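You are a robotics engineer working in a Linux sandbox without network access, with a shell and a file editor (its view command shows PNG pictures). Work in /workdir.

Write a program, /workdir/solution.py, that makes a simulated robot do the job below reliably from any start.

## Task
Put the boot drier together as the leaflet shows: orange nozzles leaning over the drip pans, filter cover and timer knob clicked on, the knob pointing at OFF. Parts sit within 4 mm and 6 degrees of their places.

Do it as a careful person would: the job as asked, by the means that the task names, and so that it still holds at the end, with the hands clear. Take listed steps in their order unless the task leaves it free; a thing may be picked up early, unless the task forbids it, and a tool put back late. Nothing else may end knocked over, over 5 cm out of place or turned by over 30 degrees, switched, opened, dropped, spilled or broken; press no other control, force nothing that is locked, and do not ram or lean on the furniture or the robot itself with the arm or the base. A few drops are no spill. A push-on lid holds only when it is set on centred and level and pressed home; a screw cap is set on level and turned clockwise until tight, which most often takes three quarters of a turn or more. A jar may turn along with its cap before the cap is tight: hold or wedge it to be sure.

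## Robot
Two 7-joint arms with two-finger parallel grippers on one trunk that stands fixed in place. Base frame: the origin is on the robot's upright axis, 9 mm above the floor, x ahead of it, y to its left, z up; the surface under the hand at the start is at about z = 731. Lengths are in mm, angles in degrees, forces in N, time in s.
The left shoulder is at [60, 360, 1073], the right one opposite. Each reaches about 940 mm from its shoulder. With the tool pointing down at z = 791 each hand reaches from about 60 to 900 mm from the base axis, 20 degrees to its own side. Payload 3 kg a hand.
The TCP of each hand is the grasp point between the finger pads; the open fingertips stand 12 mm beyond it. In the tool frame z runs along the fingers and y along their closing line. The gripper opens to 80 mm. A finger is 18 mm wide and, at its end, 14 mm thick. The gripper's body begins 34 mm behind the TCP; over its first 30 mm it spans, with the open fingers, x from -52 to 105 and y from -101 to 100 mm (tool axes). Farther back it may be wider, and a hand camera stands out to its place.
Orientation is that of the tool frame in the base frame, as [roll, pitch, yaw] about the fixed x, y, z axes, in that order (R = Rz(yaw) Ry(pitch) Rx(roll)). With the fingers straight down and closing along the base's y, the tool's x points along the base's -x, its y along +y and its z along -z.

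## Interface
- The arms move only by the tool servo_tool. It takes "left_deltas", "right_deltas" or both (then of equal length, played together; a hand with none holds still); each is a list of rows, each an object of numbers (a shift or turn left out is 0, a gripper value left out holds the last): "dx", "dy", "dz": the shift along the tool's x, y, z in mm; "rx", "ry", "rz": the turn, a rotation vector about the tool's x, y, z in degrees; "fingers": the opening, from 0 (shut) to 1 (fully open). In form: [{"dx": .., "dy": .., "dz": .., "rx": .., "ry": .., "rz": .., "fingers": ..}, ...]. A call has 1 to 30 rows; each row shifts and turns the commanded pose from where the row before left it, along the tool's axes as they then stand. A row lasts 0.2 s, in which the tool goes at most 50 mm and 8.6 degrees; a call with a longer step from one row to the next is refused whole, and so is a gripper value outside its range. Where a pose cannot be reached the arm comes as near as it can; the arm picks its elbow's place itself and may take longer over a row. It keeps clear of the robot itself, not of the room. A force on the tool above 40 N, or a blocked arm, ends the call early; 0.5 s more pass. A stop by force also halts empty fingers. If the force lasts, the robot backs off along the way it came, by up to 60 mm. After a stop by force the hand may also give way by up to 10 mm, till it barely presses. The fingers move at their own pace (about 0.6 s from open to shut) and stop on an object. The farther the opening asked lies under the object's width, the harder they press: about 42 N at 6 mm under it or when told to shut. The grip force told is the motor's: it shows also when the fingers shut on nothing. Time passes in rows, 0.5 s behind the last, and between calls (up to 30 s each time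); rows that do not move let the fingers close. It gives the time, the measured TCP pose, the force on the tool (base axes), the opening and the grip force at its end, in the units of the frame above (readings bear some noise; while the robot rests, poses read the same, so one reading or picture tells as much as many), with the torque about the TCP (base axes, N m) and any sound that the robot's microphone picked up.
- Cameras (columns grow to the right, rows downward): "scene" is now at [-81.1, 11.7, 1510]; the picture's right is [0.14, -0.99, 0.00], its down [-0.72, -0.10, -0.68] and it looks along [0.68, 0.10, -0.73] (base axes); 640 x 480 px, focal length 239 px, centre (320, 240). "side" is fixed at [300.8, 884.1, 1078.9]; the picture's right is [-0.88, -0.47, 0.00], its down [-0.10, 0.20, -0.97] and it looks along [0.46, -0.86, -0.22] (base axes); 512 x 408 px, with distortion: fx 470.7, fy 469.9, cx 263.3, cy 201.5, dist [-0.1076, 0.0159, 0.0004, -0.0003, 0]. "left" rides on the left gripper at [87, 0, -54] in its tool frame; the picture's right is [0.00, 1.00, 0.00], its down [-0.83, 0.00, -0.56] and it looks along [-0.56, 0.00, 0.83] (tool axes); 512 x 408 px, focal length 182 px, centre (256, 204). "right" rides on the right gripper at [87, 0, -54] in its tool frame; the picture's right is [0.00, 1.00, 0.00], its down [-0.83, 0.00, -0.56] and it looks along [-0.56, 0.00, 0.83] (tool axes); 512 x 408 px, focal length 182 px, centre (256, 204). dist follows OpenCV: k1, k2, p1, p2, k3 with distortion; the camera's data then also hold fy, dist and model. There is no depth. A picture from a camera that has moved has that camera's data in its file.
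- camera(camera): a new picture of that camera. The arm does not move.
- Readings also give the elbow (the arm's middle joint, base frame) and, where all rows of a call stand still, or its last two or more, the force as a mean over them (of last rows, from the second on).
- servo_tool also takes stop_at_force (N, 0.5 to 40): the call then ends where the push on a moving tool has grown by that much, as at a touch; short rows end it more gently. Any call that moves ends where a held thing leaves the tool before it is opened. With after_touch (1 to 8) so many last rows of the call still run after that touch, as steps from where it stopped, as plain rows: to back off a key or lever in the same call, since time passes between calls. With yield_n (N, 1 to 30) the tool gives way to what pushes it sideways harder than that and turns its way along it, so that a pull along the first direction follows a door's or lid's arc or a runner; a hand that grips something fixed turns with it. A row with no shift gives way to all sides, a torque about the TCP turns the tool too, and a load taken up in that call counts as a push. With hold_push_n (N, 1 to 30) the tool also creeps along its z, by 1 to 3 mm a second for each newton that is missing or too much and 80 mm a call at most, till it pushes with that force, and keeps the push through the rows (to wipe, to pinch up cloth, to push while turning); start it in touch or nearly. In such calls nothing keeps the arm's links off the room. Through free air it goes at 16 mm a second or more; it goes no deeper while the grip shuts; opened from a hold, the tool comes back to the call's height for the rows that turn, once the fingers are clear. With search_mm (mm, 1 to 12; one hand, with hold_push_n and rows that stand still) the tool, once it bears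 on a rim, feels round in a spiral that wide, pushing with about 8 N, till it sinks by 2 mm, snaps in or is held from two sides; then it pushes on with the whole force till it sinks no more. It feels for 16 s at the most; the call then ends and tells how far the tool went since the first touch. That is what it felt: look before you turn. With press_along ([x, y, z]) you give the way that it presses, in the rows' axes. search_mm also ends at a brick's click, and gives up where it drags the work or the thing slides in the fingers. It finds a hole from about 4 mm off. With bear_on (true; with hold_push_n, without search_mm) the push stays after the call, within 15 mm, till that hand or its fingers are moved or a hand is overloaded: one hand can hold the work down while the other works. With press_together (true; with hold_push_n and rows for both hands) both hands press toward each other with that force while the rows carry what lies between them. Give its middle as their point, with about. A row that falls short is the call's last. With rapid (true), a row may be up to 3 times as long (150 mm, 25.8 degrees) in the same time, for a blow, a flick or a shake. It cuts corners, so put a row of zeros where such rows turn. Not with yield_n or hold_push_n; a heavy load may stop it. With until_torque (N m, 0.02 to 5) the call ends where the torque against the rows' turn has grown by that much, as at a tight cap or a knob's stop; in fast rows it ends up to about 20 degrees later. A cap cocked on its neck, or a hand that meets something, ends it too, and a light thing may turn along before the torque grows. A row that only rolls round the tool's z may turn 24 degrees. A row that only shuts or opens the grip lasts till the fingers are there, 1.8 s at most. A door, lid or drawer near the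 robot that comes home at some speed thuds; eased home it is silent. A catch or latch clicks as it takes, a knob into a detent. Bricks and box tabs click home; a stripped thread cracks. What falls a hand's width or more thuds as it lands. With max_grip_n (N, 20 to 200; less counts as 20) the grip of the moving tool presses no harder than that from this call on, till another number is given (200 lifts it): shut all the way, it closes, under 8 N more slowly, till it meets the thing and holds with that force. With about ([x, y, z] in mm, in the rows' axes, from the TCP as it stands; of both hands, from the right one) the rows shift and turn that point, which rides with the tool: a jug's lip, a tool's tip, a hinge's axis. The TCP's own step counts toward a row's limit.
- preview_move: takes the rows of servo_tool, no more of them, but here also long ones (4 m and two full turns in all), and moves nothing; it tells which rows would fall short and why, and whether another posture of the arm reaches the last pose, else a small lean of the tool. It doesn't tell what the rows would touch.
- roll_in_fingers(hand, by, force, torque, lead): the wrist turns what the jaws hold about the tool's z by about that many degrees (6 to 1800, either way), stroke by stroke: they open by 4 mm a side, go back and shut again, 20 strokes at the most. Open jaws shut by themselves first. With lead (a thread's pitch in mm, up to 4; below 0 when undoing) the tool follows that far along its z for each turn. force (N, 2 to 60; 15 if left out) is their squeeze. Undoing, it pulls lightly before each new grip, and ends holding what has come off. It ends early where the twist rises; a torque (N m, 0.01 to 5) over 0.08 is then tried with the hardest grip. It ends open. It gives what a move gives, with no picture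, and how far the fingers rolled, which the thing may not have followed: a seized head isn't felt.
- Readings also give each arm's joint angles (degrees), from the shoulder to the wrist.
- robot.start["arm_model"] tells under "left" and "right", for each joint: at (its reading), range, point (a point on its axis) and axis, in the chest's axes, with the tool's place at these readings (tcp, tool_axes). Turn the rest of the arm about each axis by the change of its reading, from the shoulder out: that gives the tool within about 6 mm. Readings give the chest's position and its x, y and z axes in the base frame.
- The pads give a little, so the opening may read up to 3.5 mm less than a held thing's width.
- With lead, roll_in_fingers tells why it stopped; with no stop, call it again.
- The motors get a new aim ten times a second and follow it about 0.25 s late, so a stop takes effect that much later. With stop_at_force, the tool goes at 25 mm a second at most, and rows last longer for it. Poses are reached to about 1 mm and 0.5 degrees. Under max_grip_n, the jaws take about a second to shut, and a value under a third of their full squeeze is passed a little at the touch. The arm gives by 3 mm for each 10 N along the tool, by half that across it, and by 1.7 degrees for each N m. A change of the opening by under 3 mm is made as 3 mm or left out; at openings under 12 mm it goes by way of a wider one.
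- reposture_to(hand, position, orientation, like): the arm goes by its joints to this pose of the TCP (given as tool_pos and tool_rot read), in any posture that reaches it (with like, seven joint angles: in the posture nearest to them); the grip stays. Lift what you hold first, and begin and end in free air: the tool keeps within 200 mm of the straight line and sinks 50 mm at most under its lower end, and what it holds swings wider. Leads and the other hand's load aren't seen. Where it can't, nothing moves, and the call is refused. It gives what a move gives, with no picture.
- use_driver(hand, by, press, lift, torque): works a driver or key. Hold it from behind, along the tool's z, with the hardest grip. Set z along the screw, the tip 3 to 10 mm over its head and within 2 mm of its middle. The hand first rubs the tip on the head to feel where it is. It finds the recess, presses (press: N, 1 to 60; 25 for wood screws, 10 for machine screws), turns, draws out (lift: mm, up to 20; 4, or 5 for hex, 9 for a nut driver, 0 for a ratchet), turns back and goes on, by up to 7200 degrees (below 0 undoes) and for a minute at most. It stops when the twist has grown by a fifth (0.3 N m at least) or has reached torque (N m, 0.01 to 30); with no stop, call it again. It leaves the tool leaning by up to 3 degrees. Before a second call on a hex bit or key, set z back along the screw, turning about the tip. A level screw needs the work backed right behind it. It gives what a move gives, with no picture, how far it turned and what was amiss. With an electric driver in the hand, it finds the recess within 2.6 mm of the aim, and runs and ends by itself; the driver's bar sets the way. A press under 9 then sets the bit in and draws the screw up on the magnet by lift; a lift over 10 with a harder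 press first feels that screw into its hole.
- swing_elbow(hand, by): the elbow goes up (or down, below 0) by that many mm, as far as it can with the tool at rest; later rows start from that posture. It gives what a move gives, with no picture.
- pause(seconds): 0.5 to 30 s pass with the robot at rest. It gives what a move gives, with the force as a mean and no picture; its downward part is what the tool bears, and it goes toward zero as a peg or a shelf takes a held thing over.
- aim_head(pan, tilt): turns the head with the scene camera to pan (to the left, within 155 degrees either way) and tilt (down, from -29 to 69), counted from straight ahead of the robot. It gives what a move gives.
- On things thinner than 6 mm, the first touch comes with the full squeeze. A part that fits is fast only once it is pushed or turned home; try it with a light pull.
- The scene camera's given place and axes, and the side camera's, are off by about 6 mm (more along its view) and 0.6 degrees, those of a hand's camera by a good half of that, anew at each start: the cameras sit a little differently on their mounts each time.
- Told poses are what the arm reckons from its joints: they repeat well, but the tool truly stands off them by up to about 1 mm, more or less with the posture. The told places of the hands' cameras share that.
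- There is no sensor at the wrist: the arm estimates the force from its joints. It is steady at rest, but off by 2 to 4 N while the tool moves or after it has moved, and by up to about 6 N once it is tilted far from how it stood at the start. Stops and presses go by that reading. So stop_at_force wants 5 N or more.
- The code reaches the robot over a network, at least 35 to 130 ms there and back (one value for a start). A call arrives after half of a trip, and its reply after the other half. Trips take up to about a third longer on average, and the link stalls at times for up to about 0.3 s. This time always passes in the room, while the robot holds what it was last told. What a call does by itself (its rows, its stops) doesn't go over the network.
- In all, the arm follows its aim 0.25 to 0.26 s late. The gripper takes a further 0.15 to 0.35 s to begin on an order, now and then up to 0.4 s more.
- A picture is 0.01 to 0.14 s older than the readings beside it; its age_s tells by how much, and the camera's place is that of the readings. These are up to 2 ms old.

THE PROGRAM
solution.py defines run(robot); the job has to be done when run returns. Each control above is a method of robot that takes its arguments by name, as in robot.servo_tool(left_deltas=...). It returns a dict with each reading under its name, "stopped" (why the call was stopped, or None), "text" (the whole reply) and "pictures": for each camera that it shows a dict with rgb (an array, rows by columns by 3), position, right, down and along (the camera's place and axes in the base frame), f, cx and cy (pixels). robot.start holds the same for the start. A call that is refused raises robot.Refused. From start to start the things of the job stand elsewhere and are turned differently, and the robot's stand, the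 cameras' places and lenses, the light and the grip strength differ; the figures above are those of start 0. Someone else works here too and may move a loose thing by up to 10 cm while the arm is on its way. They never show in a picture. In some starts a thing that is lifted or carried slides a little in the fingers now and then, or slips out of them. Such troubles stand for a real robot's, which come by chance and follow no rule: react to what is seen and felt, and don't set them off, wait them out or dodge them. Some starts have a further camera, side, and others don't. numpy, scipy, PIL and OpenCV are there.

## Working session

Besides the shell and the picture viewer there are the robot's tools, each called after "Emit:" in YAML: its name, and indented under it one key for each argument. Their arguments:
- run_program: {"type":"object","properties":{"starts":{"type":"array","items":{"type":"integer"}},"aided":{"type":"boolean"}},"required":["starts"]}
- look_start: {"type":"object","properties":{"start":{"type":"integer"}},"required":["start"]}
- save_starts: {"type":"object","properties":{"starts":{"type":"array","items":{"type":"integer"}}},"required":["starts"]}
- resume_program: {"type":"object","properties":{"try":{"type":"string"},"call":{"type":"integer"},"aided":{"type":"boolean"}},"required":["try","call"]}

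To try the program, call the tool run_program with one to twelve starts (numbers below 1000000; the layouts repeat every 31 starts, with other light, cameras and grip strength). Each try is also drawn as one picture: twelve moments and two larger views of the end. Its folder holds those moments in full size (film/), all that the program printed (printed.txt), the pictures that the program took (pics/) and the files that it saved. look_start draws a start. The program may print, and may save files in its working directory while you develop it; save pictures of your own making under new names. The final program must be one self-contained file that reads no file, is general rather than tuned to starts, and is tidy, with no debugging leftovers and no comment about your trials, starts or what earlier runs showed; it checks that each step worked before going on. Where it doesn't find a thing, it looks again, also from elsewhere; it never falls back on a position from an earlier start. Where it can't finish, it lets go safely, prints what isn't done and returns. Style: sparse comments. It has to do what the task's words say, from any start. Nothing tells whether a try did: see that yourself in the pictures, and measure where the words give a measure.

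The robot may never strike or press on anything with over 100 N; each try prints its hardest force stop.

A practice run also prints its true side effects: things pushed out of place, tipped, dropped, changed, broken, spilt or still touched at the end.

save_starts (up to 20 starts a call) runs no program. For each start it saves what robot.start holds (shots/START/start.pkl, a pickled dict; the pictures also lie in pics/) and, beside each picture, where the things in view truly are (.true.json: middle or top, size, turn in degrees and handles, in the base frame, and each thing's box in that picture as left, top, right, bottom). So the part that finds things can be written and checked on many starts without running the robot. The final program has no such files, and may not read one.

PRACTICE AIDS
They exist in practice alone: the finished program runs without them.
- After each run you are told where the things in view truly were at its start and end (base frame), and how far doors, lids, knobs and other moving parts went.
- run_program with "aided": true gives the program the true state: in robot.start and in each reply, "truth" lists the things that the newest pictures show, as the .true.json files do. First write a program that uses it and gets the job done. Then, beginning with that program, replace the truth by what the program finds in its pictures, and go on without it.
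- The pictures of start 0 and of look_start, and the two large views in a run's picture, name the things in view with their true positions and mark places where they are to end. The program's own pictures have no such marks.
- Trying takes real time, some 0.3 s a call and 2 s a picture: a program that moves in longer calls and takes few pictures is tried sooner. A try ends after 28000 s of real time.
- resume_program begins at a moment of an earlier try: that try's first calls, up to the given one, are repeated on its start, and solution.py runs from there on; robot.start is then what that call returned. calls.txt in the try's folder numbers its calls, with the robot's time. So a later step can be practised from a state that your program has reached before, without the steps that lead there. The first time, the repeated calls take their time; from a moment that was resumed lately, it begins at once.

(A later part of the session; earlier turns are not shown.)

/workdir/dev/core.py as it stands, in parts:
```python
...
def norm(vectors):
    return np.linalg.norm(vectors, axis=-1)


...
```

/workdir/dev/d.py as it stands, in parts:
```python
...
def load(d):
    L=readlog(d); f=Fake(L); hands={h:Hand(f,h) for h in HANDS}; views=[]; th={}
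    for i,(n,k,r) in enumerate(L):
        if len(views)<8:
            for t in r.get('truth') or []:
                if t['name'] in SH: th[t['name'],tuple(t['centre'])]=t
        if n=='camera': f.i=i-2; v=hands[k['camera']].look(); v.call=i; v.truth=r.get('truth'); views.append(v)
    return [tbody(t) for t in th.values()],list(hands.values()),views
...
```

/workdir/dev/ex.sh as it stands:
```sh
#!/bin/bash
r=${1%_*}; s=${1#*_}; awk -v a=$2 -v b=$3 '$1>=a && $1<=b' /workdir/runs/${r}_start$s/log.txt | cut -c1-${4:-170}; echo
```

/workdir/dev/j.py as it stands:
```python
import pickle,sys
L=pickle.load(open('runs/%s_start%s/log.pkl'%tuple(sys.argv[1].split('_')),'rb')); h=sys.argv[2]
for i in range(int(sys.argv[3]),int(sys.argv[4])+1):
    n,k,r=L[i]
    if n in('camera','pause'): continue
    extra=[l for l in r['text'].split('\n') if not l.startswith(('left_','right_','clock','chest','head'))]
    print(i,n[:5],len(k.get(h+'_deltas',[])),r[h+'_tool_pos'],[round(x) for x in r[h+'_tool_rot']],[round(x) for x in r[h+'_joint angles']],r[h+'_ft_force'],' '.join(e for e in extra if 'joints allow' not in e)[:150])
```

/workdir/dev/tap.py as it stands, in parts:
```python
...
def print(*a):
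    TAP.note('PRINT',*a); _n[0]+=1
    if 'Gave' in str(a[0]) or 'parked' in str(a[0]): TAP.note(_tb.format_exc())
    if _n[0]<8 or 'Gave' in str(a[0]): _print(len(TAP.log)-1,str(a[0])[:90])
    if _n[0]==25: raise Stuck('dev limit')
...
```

```bash
cd /workdir && cat src/70_job.py
```

```text
# ---------------------------------------------------------------- doing the job

class Trouble(Exception):
    """A step didn't go as expected; the job takes a new look and goes on."""


class Stuck(Exception):
    """The job can't be finished."""


class Job:
    TOP = 330
    SURVEY = [(580, 400, -20, -20), (600, 110, 0, -20), (840, 190, -165, -20), (800, 400, -90, -10)]

    def __init__(self, robot):
        self.hands = [Hand(robot, name) for name in HANDS]
        self.hand, self.load = self.hands[0], None
        self.steady = []  # pictures between which the load hasn't moved in the fingers
        self.bench = Bench(self.hand.shoulder[2] - 333)
        self.planner = Planner(self.bench, self.hands)

    def work(self):
        bench = self.bench
        for hand in self.hands:
            hand.go(hand.rest)
        bench.survey(self.overview())
        bench.clues.append(bench.unit.centre)
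        for _ in range(70):
            try:
                self.let_go()
                self.find_missing()
                if bench.empty:
                    self.carry_out(self.planner.next_move())
                elif self.inspect():
                    return
            except Trouble as trouble:
                print(trouble)
        raise Stuck("too many setbacks")

    def use(self, hand):
        if hand is not self.hand:
            self.travel(self.hand.rest)
            self.hand = hand

    def move(self, *frames, **options):
        """Moves the working hand through free air; False if it falls short. It draws up if it meets something."""
        hand = self.hand
        for way in (frames, frames[-1:]):
            free = self.feel(*way, **options)
            if free and hand.is_at(frames[-1]):
                return True
            if not free or norm(hand.read("ft_force")) > 12:
                hand.failures.append(frames[-1])
                self.rise()
                raise Trouble("the arm was stopped on its way")
        return False

    def rise(self):
        self.feel(shift(max(self.bench.height + self.TOP - self.hand.frame[2, 3], 0) * Z) @ self.hand.frame, step=10)

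    def feel(self, *frames, **options):
        """Moves the working hand; False if it touched something on the way."""
        free = self.hand.go(*frames, **options)
        self.check_hold()
        return free

    def check_hold(self):
        if self.load and (self.hand.opening < 8 or "left the tool" in (self.hand.reply["stopped"] or "")):
            part, self.load = self.load, None
            self.hand.grip(max(self.hand.opening, 24))
            self.bench.lose(part)
            raise Trouble(f"the {part.kind.name} left the fingers")

    def travel(self, goal, opening=None):
        """Goes up, over everything, and down to the goal."""
        hand, bench, load = self.hand, self.bench, self.load
        if hand.wound_up and not load:
            self.rise()
            hand.unwind()
        others = [body for body in bench.bodies if body is not load]
        lowest = max(hand.frame[2, 3], goal[2, 3], bench.height + (0 if load else 170))
        for level in np.arange(lowest, max(lowest, bench.height + self.TOP) + 1, 12):
            tools = hand.sweep(*[shift((level - frame[2, 3]) * Z) @ frame for frame in (hand.frame, goal)])
            gap = clearances(hand, tools, max(hand.opening, opening or 0), others, bench.height, 30.0).min()
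            if load:
                points = spread(tools, apply(load.frame, load.shape.edges[::8, 0])).reshape(-1, 3)
                gap = min(gap, distances(points, others, 30).min(), points[:, 2].min() - bench.height)
            if gap >= 20:
                break
        if level > hand.frame[2, 3] + 3:
            self.move(tools[0], step=30)
        if not self.move(*tools[1:], goal, opening=opening):
            hand.failures.append(goal)
            raise Trouble("the arm fell short")

    def overview(self, swivel=0):
        views = []
        for hand in sorted(self.hands, key=lambda hand: hand is not self.hand):
            self.use(hand)
            for x, y, spin, pitch in self.SURVEY:
                self.travel(pointing((x, y * hand.side, hand.shoulder[2] - 20), (spin + swivel) * hand.side, pitch))
                views.append(hand.look())
        return views

    def look_round(self, place, count=4):
        """Pictures of a place on the table from all sides that a hand can reach."""
        bench, place = self.bench, np.r_[place[:2], self.bench.height + 30]
        self.use(min(self.hands, key=lambda hand: norm(place - hand.shoulder) - 100 * (hand is self.hand)))
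        tools = np.array([pointing(level * Z, spin, pitch) for level in np.linspace(bench.skyline + 40, bench.height + 290, 3)
                          for spin in range(0, 360, 15) for pitch in range(-20, 31, 10)])
        cameras = tools @ CAMERA
        sights = cameras[:, :3, 2] * ((place[2] - cameras[:, 2, 3]) / cameras[:, 2, 2])[:, None]
        tools[:, :3, 3] += place - sights - cameras[:, :3, 3]
        costs = (reach_costs(self.hand, tools) + norm(sights) / 20
                 + ramp(clearances(self.hand, tools, OPEN, bench.bodies, bench.height, 30.0), 15, 30))
        views = []
        while len(views) < count and costs.min() < np.inf:
            best = costs.argmin()
            costs += 40 * np.exp(-(norm(unit(sights) - unit(sights[best])) / 0.5) ** 2)
            self.travel(tools[best], OPEN)
            views.append(self.hand.look())
        return views

    def follow_clues(self):
        bench = self.bench
        for _ in range(4):
            if (bench.missing or bench.unit_lost) and bench.clues:
                place = bench.clues[0][:2]
                bench.review(self.look_round(place), place - 230, place + 230)
                bench.clues = [clue for clue in bench.clues if norm(clue[:2] - place) > 60]
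        bench.clues = []

    def find_missing(self):
        """Looks where the missing things were, then over the whole table, then closely where that shows them."""
        bench = self.bench
        if bench.clues or bench.lacking:
            self.follow_clues()
            for rough in (True, False):
                if bench.missing or bench.unit_lost:
                    found = bench.review(self.overview(0 if rough else 40), *TABLE_SPAN)
                    for part in found if rough else []:
                        bench.lose(part)
                    bench.clues.append(bench.unit.centre)
                    self.follow_clues()
        if bench.lacking:
            raise Stuck(f"can't find the {bench.lacking.name}")

    def observe(self, part, unsure=False):
        """Takes a picture and fits what it shows; True if the part is about where it should be."""
        hand, bench = self.hand, self.bench
        earlier, view = hand.view, hand.look()
        self.check_hold()
        before = part.frame
        shares = bench.update([view], [part] if unsure else [])
        if self.load in shares:
            likeness = view.likeness(earlier, part)
            self.steady = self.steady[-2:] * int(likeness > 0.35) + [view]
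            if shares[part] < 0.72 or norm((part.frame - before)[:3, 3]) > 1.2:
                shares[part] = bench.refit_slid(self.steady, part, before, likeness)
        hand.offset = inv(hand.told) @ view.frame
        if part in bench.loose and shares.get(part, 1) > 0.45:
            read_marks([view], part, bench.bodies)
        for other in bench.loose:
            if other is not part and norm(other.centre - view.camera[:3, 3]) < 400 and view.share_of_table(other) > 0.5:
                bench.lose(other)
        return bench.confirms(part, shares.get(part, 1))

    def carry_out(self, move):
        if not move:
            raise Stuck(f"no way to bring the {self.bench.empty[0].kind.name} to its place")
        self.use(move.hand)
        if isinstance(move, Drag):
            self.drag(move)
            return
        self.take(move)
        if move.part is self.bench.unit:
            self.slide_unit(move)
        elif self.bench.on_spindle(move.part):
            self.turn_knob(move)
        else:
            self.lift(move)
            self.set_down(move)

    def drag(self, move):
        """Draws a part along with the fingertips on its top or, if it is open there, against its wall."""
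        hand = self.hand
        self.travel(shift(20 * Z) @ move.tool, 0)
        if self.feel(shift(-8 * Z) @ move.tool, step=2, stop_at_force=6):
            self.feel(shift(move.by + 12 * unit(move.by)) @ hand.frame, step=3, stop_at_force=8)
        else:
            rows = hand.deltas(hand.path(hand.frame, shift(move.by) @ hand.frame, step=3))
            hand.send(rows, hold_push_n=6, press_along=hand.downward)
        hand.failures.append(move.tool)
        self.bench.lose(move.part)
        self.back_off(0, 40)

    def take(self, carry):
        hand, part = self.hand, carry.part

        def tool(up=0, back=0):
            return shift(up * Z) @ part.world @ carry.grasp @ shift(-back * Z)

        self.travel(tool(50, carry.slide), carry.opening)
        planned = part.world
        if not self.observe(part):
            self.bench.lose(part)
            raise Trouble(f"the {part.kind.name} isn't where it was")
        away, turned = part.kind.miss(part.world, planned)
        if self.bench.clues or away > 6 or turned > 10:
            raise Trouble(f"things have changed round the {part.kind.name}")
        if self.feel(tool(35, carry.slide), tool(0, carry.slide), tool(), step=10, stop_at_force=8) and hand.is_at(tool()):
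            hand.grip(0)
            if abs(hand.opening - carry.width) < 2.5 or (carry.twist and hand.opening > 12):
                return
        hand.failures.append(tool())
        self.leave(carry, f"no proper hold on the {part.kind.name}")

    def leave(self, carry, why):
        self.bench.lose(carry.part)
        self.hand.grip(carry.opening)
        self.back_off(carry.slide, 50)
        raise Trouble(why)

    def back_off(self, back, up):
        out = self.hand.frame @ shift(-back * Z)
        self.move(out, shift(up * Z) @ out, step=10)

    def slide_unit(self, carry):
        base, start = carry.part, self.hand.frame
        self.feel(shift(carry.target.centre - base.centre) @ start, step=4, stop_at_force=28)
        base.frame = shift((self.hand.frame - start)[:3, 3] * (1, 1, 0)) @ base.frame
        self.hand.grip(carry.opening)
        self.back_off(0, 70)
        if not self.observe(base, True):
            self.bench.lose(base)

    def turn_knob(self, carry):
        """Turns the clicked-on knob to OFF, look by look, since it slips in the fingers."""
        hand, knob = self.hand, carry.part
        for _ in range(3):
            by = wrap(heading(self.bench.unit.frame[:3, 0]) - heading(knob.frame[:3, 0]))
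            if abs(by) > 1:
                steps = np.linspace(0, by, int(abs(by) / 10) + 2)[1:]
                self.feel(*[turn(step * Z, knob.centre) @ hand.frame for step in steps], stop_at_force=10)
                knob.frame = knob.frame @ turn(by * Z)
                self.observe(knob)
        hand.grip(carry.opening)
        self.back_off(0, 50)
        self.check_placing(knob, True)

    def lift(self, carry):
        hand, part, start = self.hand, carry.part, self.hand.frame
        self.load, self.steady = part, []
        part.frame, part.parent, part.seat = carry.held, hand, None
        self.feel(shift(25 * Z) @ start, step=5, stop_at_force=9)
        if hand.read("ft_force")[2] < -8:
            hand.go(start, step=2)
            self.load = None
            self.bench.clicked |= {part.kind} if part.kind.clicks else set()
            self.leave(carry, f"the {part.kind.name} is stuck")
        self.bench.clicked.discard(part.kind)
        if abs(hand.opening - carry.width) > 3:
            raise Trouble(f"the {part.kind.name} is held across its corners")
        self.check_load()

    def check_load(self):
        if not self.observe(self.load):
            raise Trouble(f"the {self.load.kind.name} hangs askew")

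    def set_down(self, carry):
        hand, bench, part = self.hand, self.bench, self.load
        seating = carry.target in bench.seats
        depth = part.kind.depth if seating else 0

        def tool(up):
            return shift(up * Z) @ bench.aim(carry.target) @ inv(part.frame)

        def height():
            return (hand.frame - tool(0))[2, 3]

        bench.tried.add(carry.target)
        self.travel(tool(depth + 40))
        self.check_load()
        for search in (3, 5, 8):
            self.feel(tool(depth + 9), step=10, stop_at_force=10)
            self.check_load()
            hand.heard = ""
            self.feel(tool(depth + 4), tool(-3), step=3, stop_at_force=7)
            if not seating or self.push_home(part.kind, height, search):
                break
            self.back_off(0, depth + 9 - min(height(), depth))
        else:
            bench.refused_at(carry.target)
            raise Trouble(f"the {part.kind.name} doesn't go in")
        hand.grip(loose_opening(carry.width))
        self.load, part.parent, part.frame = None, None, bench.aim(carry.target)
        bench.settle(part)
        self.back_off(carry.slide, 50)
        part.loosen()
        if seating and part.kind.clicks and self.observe(part, True):
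            self.click_on(part)
        self.check_placing(part, seating)

    def check_placing(self, part, seating):
        bench = self.bench
        if not self.observe(part, seating) or (seating and not bench.settle(part) and not bench.on_spindle(part)):
            bench.lose(part)
            raise Trouble(f"the {part.kind.name} doesn't sit as it should")

    def push_home(self, kind, height, search):
        """Feels the held part into its seat and presses it down, short of a catch; True if it got there."""
        hand, caught_at = self.hand, np.inf
        while (2.5 if caught_at == np.inf else 7) < height() < caught_at - 5:
            caught_at = height()
            hand.send([{}] * 3, hold_push_n=9, search_mm=search, press_along=hand.downward)
        for force, slack in ((15, 2), (29, 3.2)):
            if slack < height() < max(kind.depth - 2, 7) and not kind.clicks:
                hand.press(force)
        self.check_hold()
        return hand.clicked or -2.5 < height() < 3.3 + kind.depth / 7

    def click_on(self, part):
        """Presses on the middle of a part's top with the shut fingertips till it clicks."""
        hand = self.hand
        hand.grip(0)
        lowest = apply(hand.frame, (np.clip(-60 * hand.frame[2, 0], -9, 9), 0, 12))
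        tool = shift(apply(part.world, part.shape.high * Z) - lowest) @ hand.frame
        if not hand.clicked:
            self.feel(shift(8 * Z) @ tool, shift(-3 * Z) @ tool, step=3, stop_at_force=7)
        for force in (15, 25, 30):
            if not hand.clicked:
                hand.press(force)
        if hand.clicked:
            self.bench.clicked.add(part.kind)
        self.back_off(0, 15)
        self.move(shift(20 * Z) @ hand.frame, opening=OPEN)

    def let_go(self):
        """Sets whatever is held down gently, in a free place if one can be reached."""
        hand, part = self.hand, self.load
        try:
            for tool in self.planner.unloading(hand, part) if part else []:
                self.travel(tool)
        except Trouble as trouble:
            print(trouble)
        if self.load:
            self.load = None
            hand.go(shift((self.bench.height + 12 - hand.frame[2, 3]) * Z) @ hand.frame, step=4, stop_at_force=7)
            self.bench.lose(part)
            hand.grip(loose_opening(hand.opening))
            self.back_off(30, 20)

    def inspect(self):
        """Looks the whole drier over; parts that don't sit right count as lost."""
        bench = self.bench
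        views = self.look_round(bench.unit.centre)
        shares = bench.update(views, bench.parts)
        for part in bench.parts[:]:
            if part.shape is KNOB:
                find_mark(views, part, bench.bodies)
            if not bench.fast(part) or part.kind.miss(part.frame, part.seat.frame)[1] > 7:
                part.loosen()
                if not (bench.confirms(part, shares.get(part, 1)) and bench.settle(part)):
                    bench.lose(part)
        return not bench.empty


def run(robot):
    job = Job(robot)
    try:
        job.work()
    except Exception as reason:
        print(f"Gave up: {reason}. Not in place:", ", ".join(seat.kind.name for seat in job.bench.empty) or "unknown")
    try:
        job.let_go()
        job.travel(job.hand.rest)
    except Exception as reason:
        print(f"The hand isn't parked: {reason}")
```

```bash
cd /workdir && export OMP_NUM_THREADS=1 && python3 dev/j.py 032_328 left 35 56; python3 - <<'E'
import pickle
L=pickle.load(open('runs/032_start328/log.pkl','rb'))
for i in range(33,60):
    n,k,r=L[i]
    for t in r.get('truth',[]) or []:
        if 'cover' in str(t.get('name')): print(i,n,{a:b for a,b in t.items() if a not in('box','boxes')})
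E
```

```text
36 servo 7 [575.9, -116.3, 750.6] [-180, 0, 167] [32, 54, 13, 86, -15, 42, 38] [-0.7, 1.5, 1.7] 
37 servo 1 [576.1, -116.3, 750.9] [-180, 0, 167] [32, 54, 13, 86, -15, 42, 38] [-1.6, 0.8, 0.9] 
38 servo 5 [576.4, -116.2, 775.5] [-180, 0, 167] [31, 51, 14, 87, -15, 44, 38] [-0.9, 1.5, 1.4] 
41 servo 4 [576.6, -116.9, 875.6] [-180, 0, 167] [30, 41, 16, 89, -12, 52, 36] [-1.4, 1.0, -0.3] 
42 servo 28 [481.7, 381.4, 795.8] [-180, 1, -90] [6, 15, -8, 151, 6, 13, 83] [-1.4, 1.4, 1.5] 
43 servo 1 [479.8, 379.4, 791.4] [180, 0, -90] [4, 16, -6, 151, 8, 14, 81] [-1.1, 1.2, -0.1] 
46 servo 4 [480.6, 379.8, 759.1] [-180, 0, -90] [3, 22, -4, 149, 10, 8, 80] [-0.8, 0.4, 1.6] 
49 servo 5 [481.8, 379.8, 750.6] [-180, 0, -90] [2, 24, -3, 149, 10, 8, 79] [-1.7, 0.4, 1.7] stopped in row 5 (left hand): the force on the tool changed by as much as was asked; the commanded pose now lies on the row's line, as far along as th
50 servo 1 [480.5, 379.9, 750.8] [-180, 0, -90] [2, 24, -3, 149, 10, 7, 79] [-0.8, 0.8, 1.5] 
51 servo 6 [480.6, 379.4, 800.3] [-180, 0, -90] [6, 14, -7, 151, 8, 14, 82] [-0.6, 1.0, -0.3] 
54 servo 4 [480.2, 378.7, 913.6] [-180, 0, -90] [8, -6, -11, 152, -2, 33, 89] [-2.0, 1.4, 1.1] 
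55 servo 30 [524.7, 405.1, 911.5] [-180, 0, 37] [9, 2, -15, 144, 0, 35, -148] [-1.6, 1.4, 0.9] 
56 servo 2 [526.0, 405.9, 911.8] [-180, 0, 30] [9, 2, -15, 143, 0, 35, -156] [-1.8, 0.7, 1.1] 
33 servo_tool {'name': 'filter cover', 'centre': [576.0, -116.0, 746.0], 'size': [64.0, 44.0, 28.0], 'yaw': -13.0, 'tilt': 0, 'foot_top_z': [732.0, 760.0]}
34 pause {'name': 'filter cover', 'centre': [576.0, -116.0, 746.0], 'size': [64.0, 44.0, 28.0], 'yaw': -13.0, 'tilt': 0, 'foot_top_z': [732.0, 760.0]}
35 camera {'name': 'filter cover', 'centre': [576.0, -116.0, 746.0], 'size': [64.0, 44.0, 28.0], 'yaw': -13.0, 'tilt': 0, 'foot_top_z': [732.0, 760.0]}
36 servo_tool {'name': 'filter cover', 'centre': [576.0, -116.0, 746.0], 'size': [64.0, 44.0, 28.0], 'yaw': -13.0, 'tilt': 0, 'foot_top_z': [732.0, 760.0]}
37 servo_tool {'name': 'filter cover', 'centre': [576.0, -116.0, 746.0], 'size': [64.0, 44.0, 28.0], 'yaw': -13.0, 'tilt': 0, 'foot_top_z': [732.0, 761.0]}
38 servo_tool {'name': 'filter cover', 'centre': [576.0, -116.0, 771.0], 'size': [64.0, 44.0, 28.0], 'yaw': -13.0, 'tilt': 0, 'foot_top_z': [757.0, 785.0]}
39 pause {'name': 'filter cover', 'centre': [576.0, -116.0, 771.0], 'size': [64.0, 44.0, 28.0], 'yaw': -13.0, 'tilt': 0, 'foot_top_z': [757.0, 785.0]}
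40 camera {'name': 'filter cover', 'centre': [576.0, -116.0, 771.0], 'size': [64.0, 44.0, 28.0], 'yaw': -13.0, 'tilt': 0, 'foot_top_z': [757.0, 785.0]}
41 servo_tool {'name': 'filter cover', 'centre': [577.0, -117.0, 871.0], 'size': [64.0, 44.0, 28.0], 'yaw': -13.0, 'tilt': 0, 'foot_top_z': [857.0, 885.0]}
42 servo_tool {'name': 'filter cover', 'centre': [482.0, 381.0, 791.0], 'size': [64.0, 44.0, 28.0], 'yaw': 89.0, 'tilt': 1, 'foot_top_z': [777.0, 806.0]}
43 servo_tool {'name': 'filter cover', 'centre': [480.0, 379.0, 787.0], 'size': [64.0, 44.0, 28.0], 'yaw': 90.0, 'tilt': 0, 'foot_top_z': [773.0, 801.0]}
44 pause {'name': 'filter cover', 'centre': [480.0, 380.0, 787.0], 'size': [64.0, 44.0, 28.0], 'yaw': 90.0, 'tilt': 0, 'foot_top_z': [773.0, 801.0]}
45 camera {'name': 'filter cover', 'centre': [480.0, 380.0, 787.0], 'size': [64.0, 44.0, 28.0], 'yaw': 90.0, 'tilt': 0, 'foot_top_z': [773.0, 801.0]}
46 servo_tool {'name': 'filter cover', 'centre': [481.0, 380.0, 755.0], 'size': [64.0, 44.0, 28.0], 'yaw': 90.0, 'tilt': 0, 'foot_top_z': [741.0, 769.0]}
47 pause {'name': 'filter cover', 'centre': [481.0, 380.0, 755.0], 'size': [64.0, 44.0, 28.0], 'yaw': 90.0, 'tilt': 0, 'foot_top_z': [740.0, 769.0]}
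48 camera {'name': 'filter cover', 'centre': [481.0, 380.0, 755.0], 'size': [64.0, 44.0, 28.0], 'yaw': 90.0, 'tilt': 0, 'foot_top_z': [740.0, 769.0]}
49 servo_tool {'name': 'filter cover', 'centre': [482.0, 380.0, 746.0], 'size': [64.0, 44.0, 28.0], 'yaw': 90.0, 'tilt': 0, 'foot_top_z': [732.0, 760.0]}
50 servo_tool {'name': 'filter cover', 'centre': [475.0, 380.0, 747.0], 'size': [64.0, 44.0, 28.0], 'yaw': 90.0, 'tilt': 1, 'foot_top_z': [732.0, 761.0]}
51 servo_tool {'name': 'filter cover', 'centre': [475.0, 379.0, 796.0], 'size': [64.0, 44.0, 28.0], 'yaw': 90.0, 'tilt': 1, 'foot_top_z': [782.0, 810.0]}
52 pause {'name': 'filter cover', 'centre': [475.0, 379.0, 796.0], 'size': [64.0, 44.0, 28.0], 'yaw': 90.0, 'tilt': 1, 'foot_top_z': [782.0, 810.0]}
53 camera {'name': 'filter cover', 'centre': [475.0, 379.0, 796.0], 'size': [64.0, 44.0, 28.0], 'yaw': 90.0, 'tilt': 1, 'foot_top_z': [782.0, 810.0]}
54 servo_tool {'name': 'filter cover', 'centre': [474.0, 379.0, 909.0], 'size': [64.0, 44.0, 28.0], 'yaw': 90.0, 'tilt': 1, 'foot_top_z': [895.0, 924.0]}
55 servo_tool {'name': 'filter cover', 'centre': [536.0, 391.0, 907.0], 'size': [64.0, 44.0, 28.0], 'yaw': -143.0, 'tilt': 1, 'foot_top_z': [893.0, 921.0]}
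56 servo_tool {'name': 'filter cover', 'centre': [535.0, 390.0, 907.0], 'size': [64.0, 44.0, 28.0], 'yaw': -150.0, 'tilt': 1, 'foot_top_z': [893.0, 922.0]}
57 pause {'name': 'filter cover', 'centre': [535.0, 391.0, 908.0], 'size': [64.0, 44.0, 28.0], 'yaw': -150.0, 'tilt': 1, 'foot_top_z': [893.0, 922.0]}
58 camera {'name': 'filter cover', 'centre': [535.0, 391.0, 908.0], 'size': [64.0, 44.0, 28.0], 'yaw': -150.0, 'tilt': 1, 'foot_top_z': [893.0, 922.0]}
59 servo_tool {'name': 'filter cover', 'centre': [454.0, 393.0, 907.0], 'size': [64.0, 44.0, 28.0], 'yaw': 15.0, 'tilt': 10, 'foot_top_z': [888.0, 927.0]}
```

```bash
cd /workdir && cat src/20_shapes.py src/45_kinds.py src/40_arm.py
```

```text
# ---------------------------------------------------------------- the kit and the hand

TABLE, DARK, GREY, WHITE, ORANGE, BLUE, BROWN, VAGUE, HIDDEN = range(9)
DECK = 52.3
BOOT_PORTS, GLOVE_PORTS = [(-110, 48), (110, 48)], [(-38, 54), (38, 54)]
PAN_BEDS = [(-105, -38), (105, -38)]
FILTER_BED, CEDAR_CUP, SPINDLE = (-30, -42), (0, 8), (40, -46)


def stripes(paint, size, places, height):
    return [Solid(paint, prism(oblong(*size, 0, at), height, height + 0.2), bevel=0) for at in places]


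def sleeve(outside, inside, *heights, paint=DARK):
    return Solid(paint, prism(outside, *heights), prism(inside, *heights), crisp=paint != VAGUE)


def horn(radius=2.3):
    rings = [(16.3, 19.9, 39), (17.3, -20, 40), (13.7, -24.7, 87.1), (13.7, -40, 87.1), (14.4, -45.6, 82.2)]
    return np.array([[side * (x - radius + radius * np.cos(up)), y + radius * np.sin(up) * np.cos(around),
                      z + radius * np.sin(up) * np.sin(around)] for x, y, z in rings for side in (-1, 1)
                     for up in np.radians([20, 55, 90]) for around in np.radians(np.arange(0, 360, 30))])


UNIT = Shape(
    [Solid(GREY, np.vstack([prism(oblong(282, 164, 5.5), 0), prism(oblong(283.8, 163.8, 5.5), DECK - 3.3),
                            prism(oblong(277.2, 157.2, 5.5), DECK)])),
     sleeve(oblong(57.6, 37.7, 4, FILTER_BED), oblong(49.3, 29.7, 0, FILTER_BED), DECK, DECK + 10.2),
     sleeve(disc(33.9, CEDAR_CUP), disc(25, CEDAR_CUP), DECK, DECK + 10.5),
     Solid(VAGUE, prism(disc(6, SPINDLE), DECK, DECK + 10), crisp=False)]
    + [Solid(DARK, prism(oblong(27.7, 37.7, 0, at), DECK, DECK + 17.3)) for at in BOOT_PORTS]
    + [Solid(DARK, prism(oblong(23.7, 19.7, 0, at), DECK, DECK + 15.3)) for at in GLOVE_PORTS]
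    + [sleeve(oblong(63, 73, 5, at), oblong(55, 65, 2, at), DECK, DECK + 5, paint=VAGUE) for at in PAN_BEDS])
FILTER = Shape([Solid(WHITE, prism(oblong(50, 30), 0, 22))] + stripes(VAGUE, (5, 28), [(-22.5, 0), (22.5, 0)], 22))
COVER = Shape([sleeve(oblong(64, 44, 4.3), oblong(59, 39), 0, 26), Solid(DARK, prism(oblong(64, 44), 26, 28))]
              + stripes(GREY, (2.25, 32), [(x, 0) for x in range(-24, 25, 6)], 28))
KNOB = Shape([Solid(ORANGE, prism(disc(30), 0, 20), bevel=0.5)])
CEDAR = Shape([Solid(BROWN, prism(disc(26), 0, 26))])
PAN = Shape([Solid(DARK, prism(oblong(54, 64, 5.1), 0, 18))])
GLOVE_DUCT = Shape([Solid(DARK, prism(oblong(30, 26, 4), 0, 55))])
BOOT_DUCT = Shape([Solid(DARK, prism(oblong(34, 44, 4), 0, 95))])
BLADE = [(15.8, 26.8), (25, 47.4), (23.15, 76), (20.5, 84), (15, 89.1), (8, 91.2)]
PADDLE = Shape([Solid(BLUE, prism(oblong(23.7, 20), 0, 16)), Solid(BLUE, prism(oblong(30, 26), 16, 26.8)),
                Solid(BLUE, np.vstack([block((-x, x), (-8.3, 8.3), [z]) for x, z in BLADE]))])
NOZZLE = Shape([Solid(ORANGE, prism(oblong(27.8, 38), 0, 18)), Solid(ORANGE, prism(oblong(34, 44), 18, 41)),
                Solid(ORANGE, horn())] + stripes(DARK, (18.5, 2.4), [(0, -27.6), (0, -31.9), (0, -36.3)], 89.4))
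LEAFLET = Shape([Solid(WHITE, np.vstack([block((-210, 210), (-96, -90), [0]), block((-210, 210), (54, 60), [264])])),
                 Solid(WHITE, block((-210, 210), (-93, 96), (0, 3))),
                 Solid(VAGUE, np.vstack([block((-195, 195), (-90, 92), [3]), block((-195, 195), [58], [260])]),
                       crisp=False)])

FINGER = Shape([Solid(DARK, np.vstack([block((-9.75, 9.75), (1.5, 8.85), [-4.9]),
                                       block((-8.7, 8.7), (1.5, 9.25), [9.75])]), bevel=0)]
               + [Solid(paint, np.vstack(pieces), crisp=False) for paint, *pieces in [
                   (VAGUE, block((-10, 10), (-2, 1.5), (-5.2, 10))),
                   (GREY, block((-8.7, 8.7), (9, 12.5), (-4.8, 9.6))),
                   (GREY, block((-9.5, 9.5), (8.85, 14), [-4.9]), block((-10, 10), (18, 26), [-21])),
                   (VAGUE, block((-10, 10), (12.5, 15.5), (10, -5)), block((-11, 11), [28], [-21])),
                   (VAGUE, block((-11.5, 11.5), (9, 28), (-36, -21)))]])
PALM = Shape([Solid(VAGUE, block((-21, 21), (-105, 105), (-100, -33)), crisp=False)])
LOOKS = collections.defaultdict(lambda: {DARK: 1}, {
    UNIT: {GREY: 1, DARK: 0.6}, LEAFLET: {GREY: 1, DARK: 0.5}, FILTER: {GREY: 1, DARK: 0.2},
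    COVER: {DARK: 1, GREY: 0.8}, KNOB: {ORANGE: 1, BROWN: 0.3}, NOZZLE: {ORANGE: 1, BROWN: 0.3},
    PADDLE: {BLUE: 1}, CEDAR: {BROWN: 1, ORANGE: 0.1}})


# ---------------------------------------------------------------- the leaflet's steps

Faces = collections.namedtuple("Faces", "spin width middle half dislike slide tip", defaults=(0, 0, 0))


def across(width, depth, low, high, dislike=0, spins=2):
    """The pairs of upright faces of a box, between two heights."""
    sizes = [(depth, width), (width, depth)] * 2
    return [Faces(90 * i, gap, (0, 0, (low + high) / 2), (length / 2, (high - low) / 2), dislike)
            for i, (gap, length) in enumerate(sizes[:spins])]


def ends(width, depth, height):
    """The top and bottom of a box."""
    return [Faces(spin, height, (0, 0, height / 2), (width / 2, depth / 2), 3, tip=90) for spin in (0, 180)]


def all_faces(width, depth, height):
    return across(width, depth, 0, height) + ends(width, depth, height)


class Kind:
    """A sort of part: its seats and how deep it goes in there, the faces to hold it by, and those it may lie on.
    Twins are the turns that leave it the same, doubts the spins that pictures may mistake for each other."""

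    def __init__(self, name, shape, places, depth, faces, sides, spins=2, flips=1, doubts=(0,), clicks=False,
                 base=None, bed=0, pattern=0):
        self.name, self.shape, self.depth, self.doubts, self.clicks, self.base = name, shape, depth, doubts, clicks, base
        self.seats = [shift((*at, DECK + (base.high[2] - depth if base else bed))) for at in places]
        self.twins = np.array([turn(360 / spins * i * Z) @ turn(180 * k * X, shape.centre)
                               for k in range(flips) for i in range(spins)])
        self.stances = [self.resting_on(unit(np.array(down, float))) for down in (-Z, *sides)]
        self.flat, self.pattern = shape.high[2] < 30, pattern
        holds = [hold for pair in faces for hold in self.holds(pair)]
        self.grasps, self.widths, self.slides, self.dislikes = map(np.array, zip(*holds))

    def resting_on(self, down):
        frame = turn(unit(np.cross(down, -Z) + 1e-6 * X) * angle(down, -Z))
        return shift(-apply(frame, self.shape.centre) * (1, 1, 0) - apply(frame, self.shape.corners).min(0) * Z) @ frame

    def holds(self, faces):
        for pitch in range(-105, 106, 15) if self.shape in (GLOVE_DUCT, BOOT_DUCT, UNIT) else range(-180, 180, 15):
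            outward = abs(np.array([np.sin(np.radians(pitch)), np.cos(np.radians(pitch))]))
            border = 1 / max(outward / faces.half)
            grasp = turn(faces.tip * X, faces.middle) @ pointing(faces.middle, faces.spin, pitch)
            for beyond in (5.5, *range(3, -int(min(border + 4, 16)), -3)):
                shallow = (beyond + 9) ** 2 / 30 + (0 if self.flat else 2 * max(beyond + 3, 0))
                yield grasp @ shift(-(border + beyond) * Z), faces.width, faces.slide, faces.dislike + shallow

    def miss(self, frame, seat):
        """How far a pose is from a seat: in mm at its middle, and in degrees."""
        offset = inv(seat) @ frame
        turned = norm(Rotation.from_matrix((offset @ self.twins)[:, :3, :3]).as_rotvec(degrees=True)).min()
        if self.shape is CEDAR:
            turned = np.degrees(np.arccos(min(abs(offset[2, 2]), 1)))
        return norm(apply(offset, self.shape.centre) - self.shape.centre), turned


KINDS = [
    Kind("air filter", FILTER, [FILTER_BED], 8, all_faces(50, 30, 22), (X, Y, Z), bed=2, pattern=22),
    Kind("filter cover", COVER, [FILTER_BED], 22, all_faces(64, 44, 28), (X, Y, Z), clicks=True, pattern=38),
    Kind("timer knob", KNOB, [SPINDLE], 10,
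         [Faces(spin, 30, (0, 0, 10), (14, 10), abs(spin % 180 - 90) / 25) for spin in range(0, 360, 15)]
         + ends(24, 24, 20), (X, Z), spins=1, clicks=True, pattern=45),
    Kind("cedar block", CEDAR, [CEDAR_CUP], 10, [Faces(0, 26, (0, 0, 13), (12, 13))] + ends(21, 21, 26)[:1], (X,),
         spins=24, flips=2),
    Kind("drip pan", PAN, PAN_BEDS, 5, all_faces(54, 64, 18), (X, Y, Z), doubts=(0, 90), pattern=18),
    Kind("glove duct", GLOVE_DUCT, GLOVE_PORTS, 16, across(30, 26, 29, 55) + ends(30, 26, 55)[:1], (X, Y), flips=2,
         doubts=(0, 45, 90, 135)),
    Kind("glove paddle", PADDLE, GLOVE_PORTS, 16,
         [Faces(0, 16.6, (0, 0, 70), (20, 16)), Faces(90, 48, (0, 0, 66), (8, 12), 1), Faces(90, 30, (0, 0, 17), (13, 5), 6)],
         ((0, 1, 0.07), (0.96, 0, -0.27), (1, 0, 0.06)), base=GLOVE_DUCT),
    Kind("boot duct", BOOT_DUCT, BOOT_PORTS, 18, across(34, 44, 65, 95) + across(34, 44, 37, 58, 3), (X, Y), flips=2,
         doubts=(0, 45, 90, 135)),
    Kind("boot nozzle", NOZZLE, BOOT_PORTS, 18,
         [Faces(spin, 31, (0, -22, 67), (13, 13)) for spin in (90, 270)]
         + [Faces(spin, 34, (0, 0, 32), (22, 12), 3) for spin in (90, 270)]
         + [Faces(spin, 44, (0, 0, 28), (17, 11), 6, 40) for spin in (0, 180)],
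         ((1, 0, 0.04), (-1, 0, 0.04), (0, -0.94, -0.33), (0, 0.73, 0.69)), spins=1, doubts=(0, -20, 20), base=BOOT_DUCT)]
BASE = Kind("drier unit", UNIT, [], 0, [faces._replace(middle=(*port, DECK + 7.5)) for port in GLOVE_PORTS
                                        for faces in across(23.7, 19.7, 0, 15, spins=4)], (), spins=1)


class Part(Body):
    def __init__(self, kind, frame, parent=None):
        super().__init__(kind.shape, frame, parent)
        self.kind, self.seat, self.right_way_up = kind, None, 0

    def loosen(self):
        self.attach(None)
        self.seat = None

    @property
    def upright(self):
        return (self.world @ self.kind.twins)[:, 2, 2].max() > 0.99


# ---------------------------------------------------------------- the arms

DOWN = turn(180 * Y)
CAMERA = shift((87, 0, -54)) @ turn(90 * Z) @ turn(-34.22 * X)
OPEN = 80.0
LONGEST, ROLL_MIDDLE, ROLL_HALF = 719, -45, 164


def pointing(at, spin=0.0, pitch=0.0):
    """A tool pose: straight down with the camera toward the robot, then pitched ahead and spun."""
    return shift(at) @ turn(spin * Z) @ turn(-pitch * Y) @ DOWN


class Hand:
    def __init__(self, robot, name):
        self.robot, self.name, self.side = robot, name, 1 if name == "left" else -1
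        self.shoulder = np.add(robot.start["chest position"], (60, 360 * self.side, 0))
        self.reply, self.offset, self.heard = robot.start, pose(), ""
        self.mount, self.view, self.failures = Mount(CAMERA), None, []
        self.rest = pointing((520, 750 * self.side, self.shoulder[2]))

    def read(self, what):
        return np.array(self.reply[f"{self.name}_{what}"])

    @property
    def told(self):
        return pose(Rotation.from_euler("xyz", self.read("tool_rot"), degrees=True).as_matrix(), self.read("tool_pos"))

    @property
    def frame(self):
        return self.told @ self.offset

    @property
    def opening(self):
        return float(self.read("width"))

    @property
    def downward(self):
        return (-self.frame[2, :3]).tolist()

    @property
    def clicked(self):
        return "snap" in self.heard or "click" in self.heard

    @property
    def wound_up(self):
        joints = self.read("joint angles")
        return (abs(joints[:5:2]) > (115, 115, 95)).any() or joints[3] < 15

    def unwind(self):
        """Goes by the joints to a plain posture high over the table."""
        self.reply = self.robot.reposture_to(hand=self.name, position=[650, 330 * self.side, self.shoulder[2] + 30],
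                                             orientation=[180, 0, 180], like=[3, 10, 0, 105, 0, 65, 3])

    def posture(self, frames):
        """For many tool poses, elbow up: the wrists, forearms, spans from the shoulder and last joint's angles."""
        along = frames[:, :3, 2]
        flange = frames[:, :3, 3] - 207 * along - self.shoulder
        forearm = unit(flange * (1, 1, 0))
        for _ in range(4):
            out = unit(forearm - along * dot(forearm, along)[:, None])
            wrist = flange - 88 * out
            span = norm(wrist)
            bend = np.arccos(np.clip((span ** 2 + 392.8 ** 2 - 326.6 ** 2) / (2 * 392.8 * span), -1, 1))
            slope = np.maximum(np.arcsin(wrist[:, 2] / span) - bend - 0.21, -1.0)[:, None]
            forearm = unit(wrist * (1, 1, 0)) * np.cos(slope) + Z * np.sin(slope)
        roll = self.side * np.degrees(np.arctan2(-dot(out, frames[:, :3, 1]), -dot(out, frames[:, :3, 0])))
        return wrist + self.shoulder, forearm, span, wrap(roll - ROLL_MIDDLE) + ROLL_MIDDLE

    def coordinates(self, frame):
        """Place, lean and spin of a pose, the spin counted as the last joint can follow it."""
        lean = unit(np.cross(-Z, frame[:3, 2])) * angle(-Z, frame[:3, 2])
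        rough = heading(frame[:3, 3] - self.shoulder) + self.side * self.posture(frame[None])[3][0]
        return np.r_[frame[:3, 3], lean, rough + wrap(heading(-(turn(-lean) @ frame)[:3, 0]) - rough)]

    def path(self, *frames, step=40.0):
        """The poses of the rows that lead from the first frame through the others, slowly where they go down."""
        rows = []
        for start, end in zip(frames, frames[1:]):
            a, b = self.coordinates(start), self.coordinates(end)
            by = b - a
            count = int(np.ceil(max(norm(by[:3]) / step, -by[2] / 10, (norm(by[3:6]) + abs(by[6])) / 8, 1)))
            rows += [shift(c[:3]) @ turn(c[3:6]) @ turn(c[6] * Z) @ DOWN for c in np.linspace(a, b, count + 1)[1:]]
        return rows

    def sweep(self, start, end):
        """Poses along a level way, bent so that the arm neither folds up nor overstretches."""
        tools = np.array([start] + self.path(start, end, step=28))
        spans = self.posture(tools)[2]
        wanted = spans.clip(min(spans[0], spans[-1], 560), LONGEST - 8)
        for _ in range(3):
            wrists, _, spans, _ = self.posture(tools)
            tools[:, :2, 3] += unit(wrists - self.shoulder)[:, :2] * (wanted - spans)[:, None]
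        return tools

    def deltas(self, poses):
        steps = [inv(a) @ b for a, b in zip([self.frame] + poses, poses)]
        return [dict(zip(("dx", "dy", "dz", "rx", "ry", "rz"), np.r_[s[:3, 3], turn_of(s)].tolist())) for s in steps]

    def send(self, rows, **options):
        """Plays the rows; False if something stopped them."""
        for start in range(0, len(rows), 30):
            self.reply = self.robot.servo_tool(**{self.name + "_deltas": rows[start:start + 30]}, **options)
            self.heard += str(self.reply.get("heard", ""))
            if self.reply["stopped"]:
                return False
        return True

    def go(self, *frames, step=40.0, opening=None, **options):
        rows = self.deltas(self.path(self.frame, *frames, step=step))
        if opening is not None:
            rows[0]["fingers"] = float(opening) / OPEN
        return self.send(rows, **options)

    def press(self, force):
        self.send([{}] * 8, hold_push_n=force, press_along=self.downward)

    def is_at(self, frame):
        offset = inv(frame) @ self.frame
        return norm(offset[:3, 3]) < 4 and norm(turn_of(offset)) < 3

    def grip(self, opening):
        """Opens or shuts the fingers, and waits till they have followed."""
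        for _ in range(5):
            self.send([{"fingers": float(opening) / OPEN}])
            if self.opening > opening - 4 and (opening or self.read("grasp_force") > 10):
                break

    def look(self):
        self.reply = self.robot.pause(seconds=0.5)
        picture = self.robot.camera(camera=self.name)["pictures"][self.name]
        axes = Rotation.from_matrix(np.c_[picture["right"], picture["down"], picture["along"]]).as_matrix()
        self.offset = inv(self.told) @ pose(axes, picture["position"]) @ inv(CAMERA)
        self.view = View(self, picture)
        return self.view
```

```bash
cd /workdir && export OMP_NUM_THREADS=1 && cat > dev/t60.py <<'E'
# find all releases where a part follows the hand after the jaws opened
import pickle,glob,sys,numpy as np
for f in sorted(glob.glob('runs/*/log.pkl')):
    if len(sys.argv)>1 and not any(f.startswith('runs/'+p) for p in sys.argv[1:]): continue
    try: L=pickle.load(open(f,'rb'))
    except Exception as e: continue
    for i in range(1,len(L)-2):
        n,k,r=L[i]
        for h in('left','right'):
            p=L[i-1][2]
            if h+'_width' not in p or h+'_width' not in r: continue
            if p[h+'_grasp_force']>15 and p[h+'_width']>8 and r[h+'_width']>p[h+'_width']+3:
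                tp=np.array(p[h+'_tool_pos'])
                T=[t for t in p.get('truth') or [] if 'centre' in t and 'drier' not in t['name'] and 'leaflet' not in t['name']]
                if not T: continue
                t=min(T,key=lambda t:np.linalg.norm((np.array(t['centre'])-tp)*(1,1,.3)))
                def c(j):
                    U=[u for u in L[j][2].get('truth') or [] if u['name']==t['name']]
                    return np.array(min(U,key=lambda u:np.linalg.norm(np.array(u['centre'])-t['centre']))['centre']) if U else np.array(t['centre'])
                d1=c(i)-c(i-1); d2=c(i+1)-c(i)
                print(f.split('/')[1],i,h[0],t['name'].replace(' ','_'),p[h+'_width'],p[h+'_grasp_force'],r[h+'_width'],'dz',round(tp[2]-t['centre'][2],1),'F',p[h+'_ft_force'][2],'side',round(np.linalg.norm(d1[:2])),'up',d2[2],'STUCK' if d2[2]>15 else '')
E
python3 dev/t60.py > /tmp/rel.txt; wc -l /tmp/rel.txt; grep STUCK /tmp/rel.txt; grep -c cover /tmp/rel.txt
```

```text
1191 /tmp/rel.txt
012_start26 174 r glove_paddle 16.1 41.4 80.1 dz 28.3 F -0.1 side 281 up 424.0 STUCK
021_start306 74 l filter_cover 43.7 33.6 54.0 dz 4.3 F 22.4 side 2 up 43.0 STUCK
032_start328 50 l filter_cover 43.6 34.4 55.6 dz 4.6 F 1.7 side 7 up 49.0 STUCK
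122
```

```bash
cd /workdir && grep cover /tmp/rel.txt | awk '{print $1,$2,$5,$6,$7,$9,$11,$13,$15}' | sed 's/_start/_/' | column -c 200; cat dev/sub.py; dev/ex.sh 016_120 0 120 150 | grep -n "PRINT\|CARRY"
```

```text
def sub(f,a,b):
    import glob
    if not f.startswith(('src','dev')): f=glob.glob(f'src/{f}*')[0]
    s=open(f).read(); assert s.count(a)==1,(f,a,s.count(a)); open(f,'w').write(s.replace(a,b))
def between(f,a,b,new):
    import glob
    if not f.startswith(('src','dev')): f=glob.glob(f'src/{f}*')[0]
    s=open(f).read(); i=s.index(a); j=s.index(b,i+1) if b else len(s); open(f,'w').write(s[:i]+new+s[j:])
2:28 CARRY air filter right cost 47 w 30 42.0 at [545. 197. 742.] lean 0 0 seat [ 0.  -0.  27.5]
13:53 CARRY filter cover left cost 18 w 44 56.0 at [464. 171. 745.] lean 0 0 seat [-0.  0. 19.]
24:81 PRINT the filter cover doesn't sit as it shouldbash: column: command not found
```

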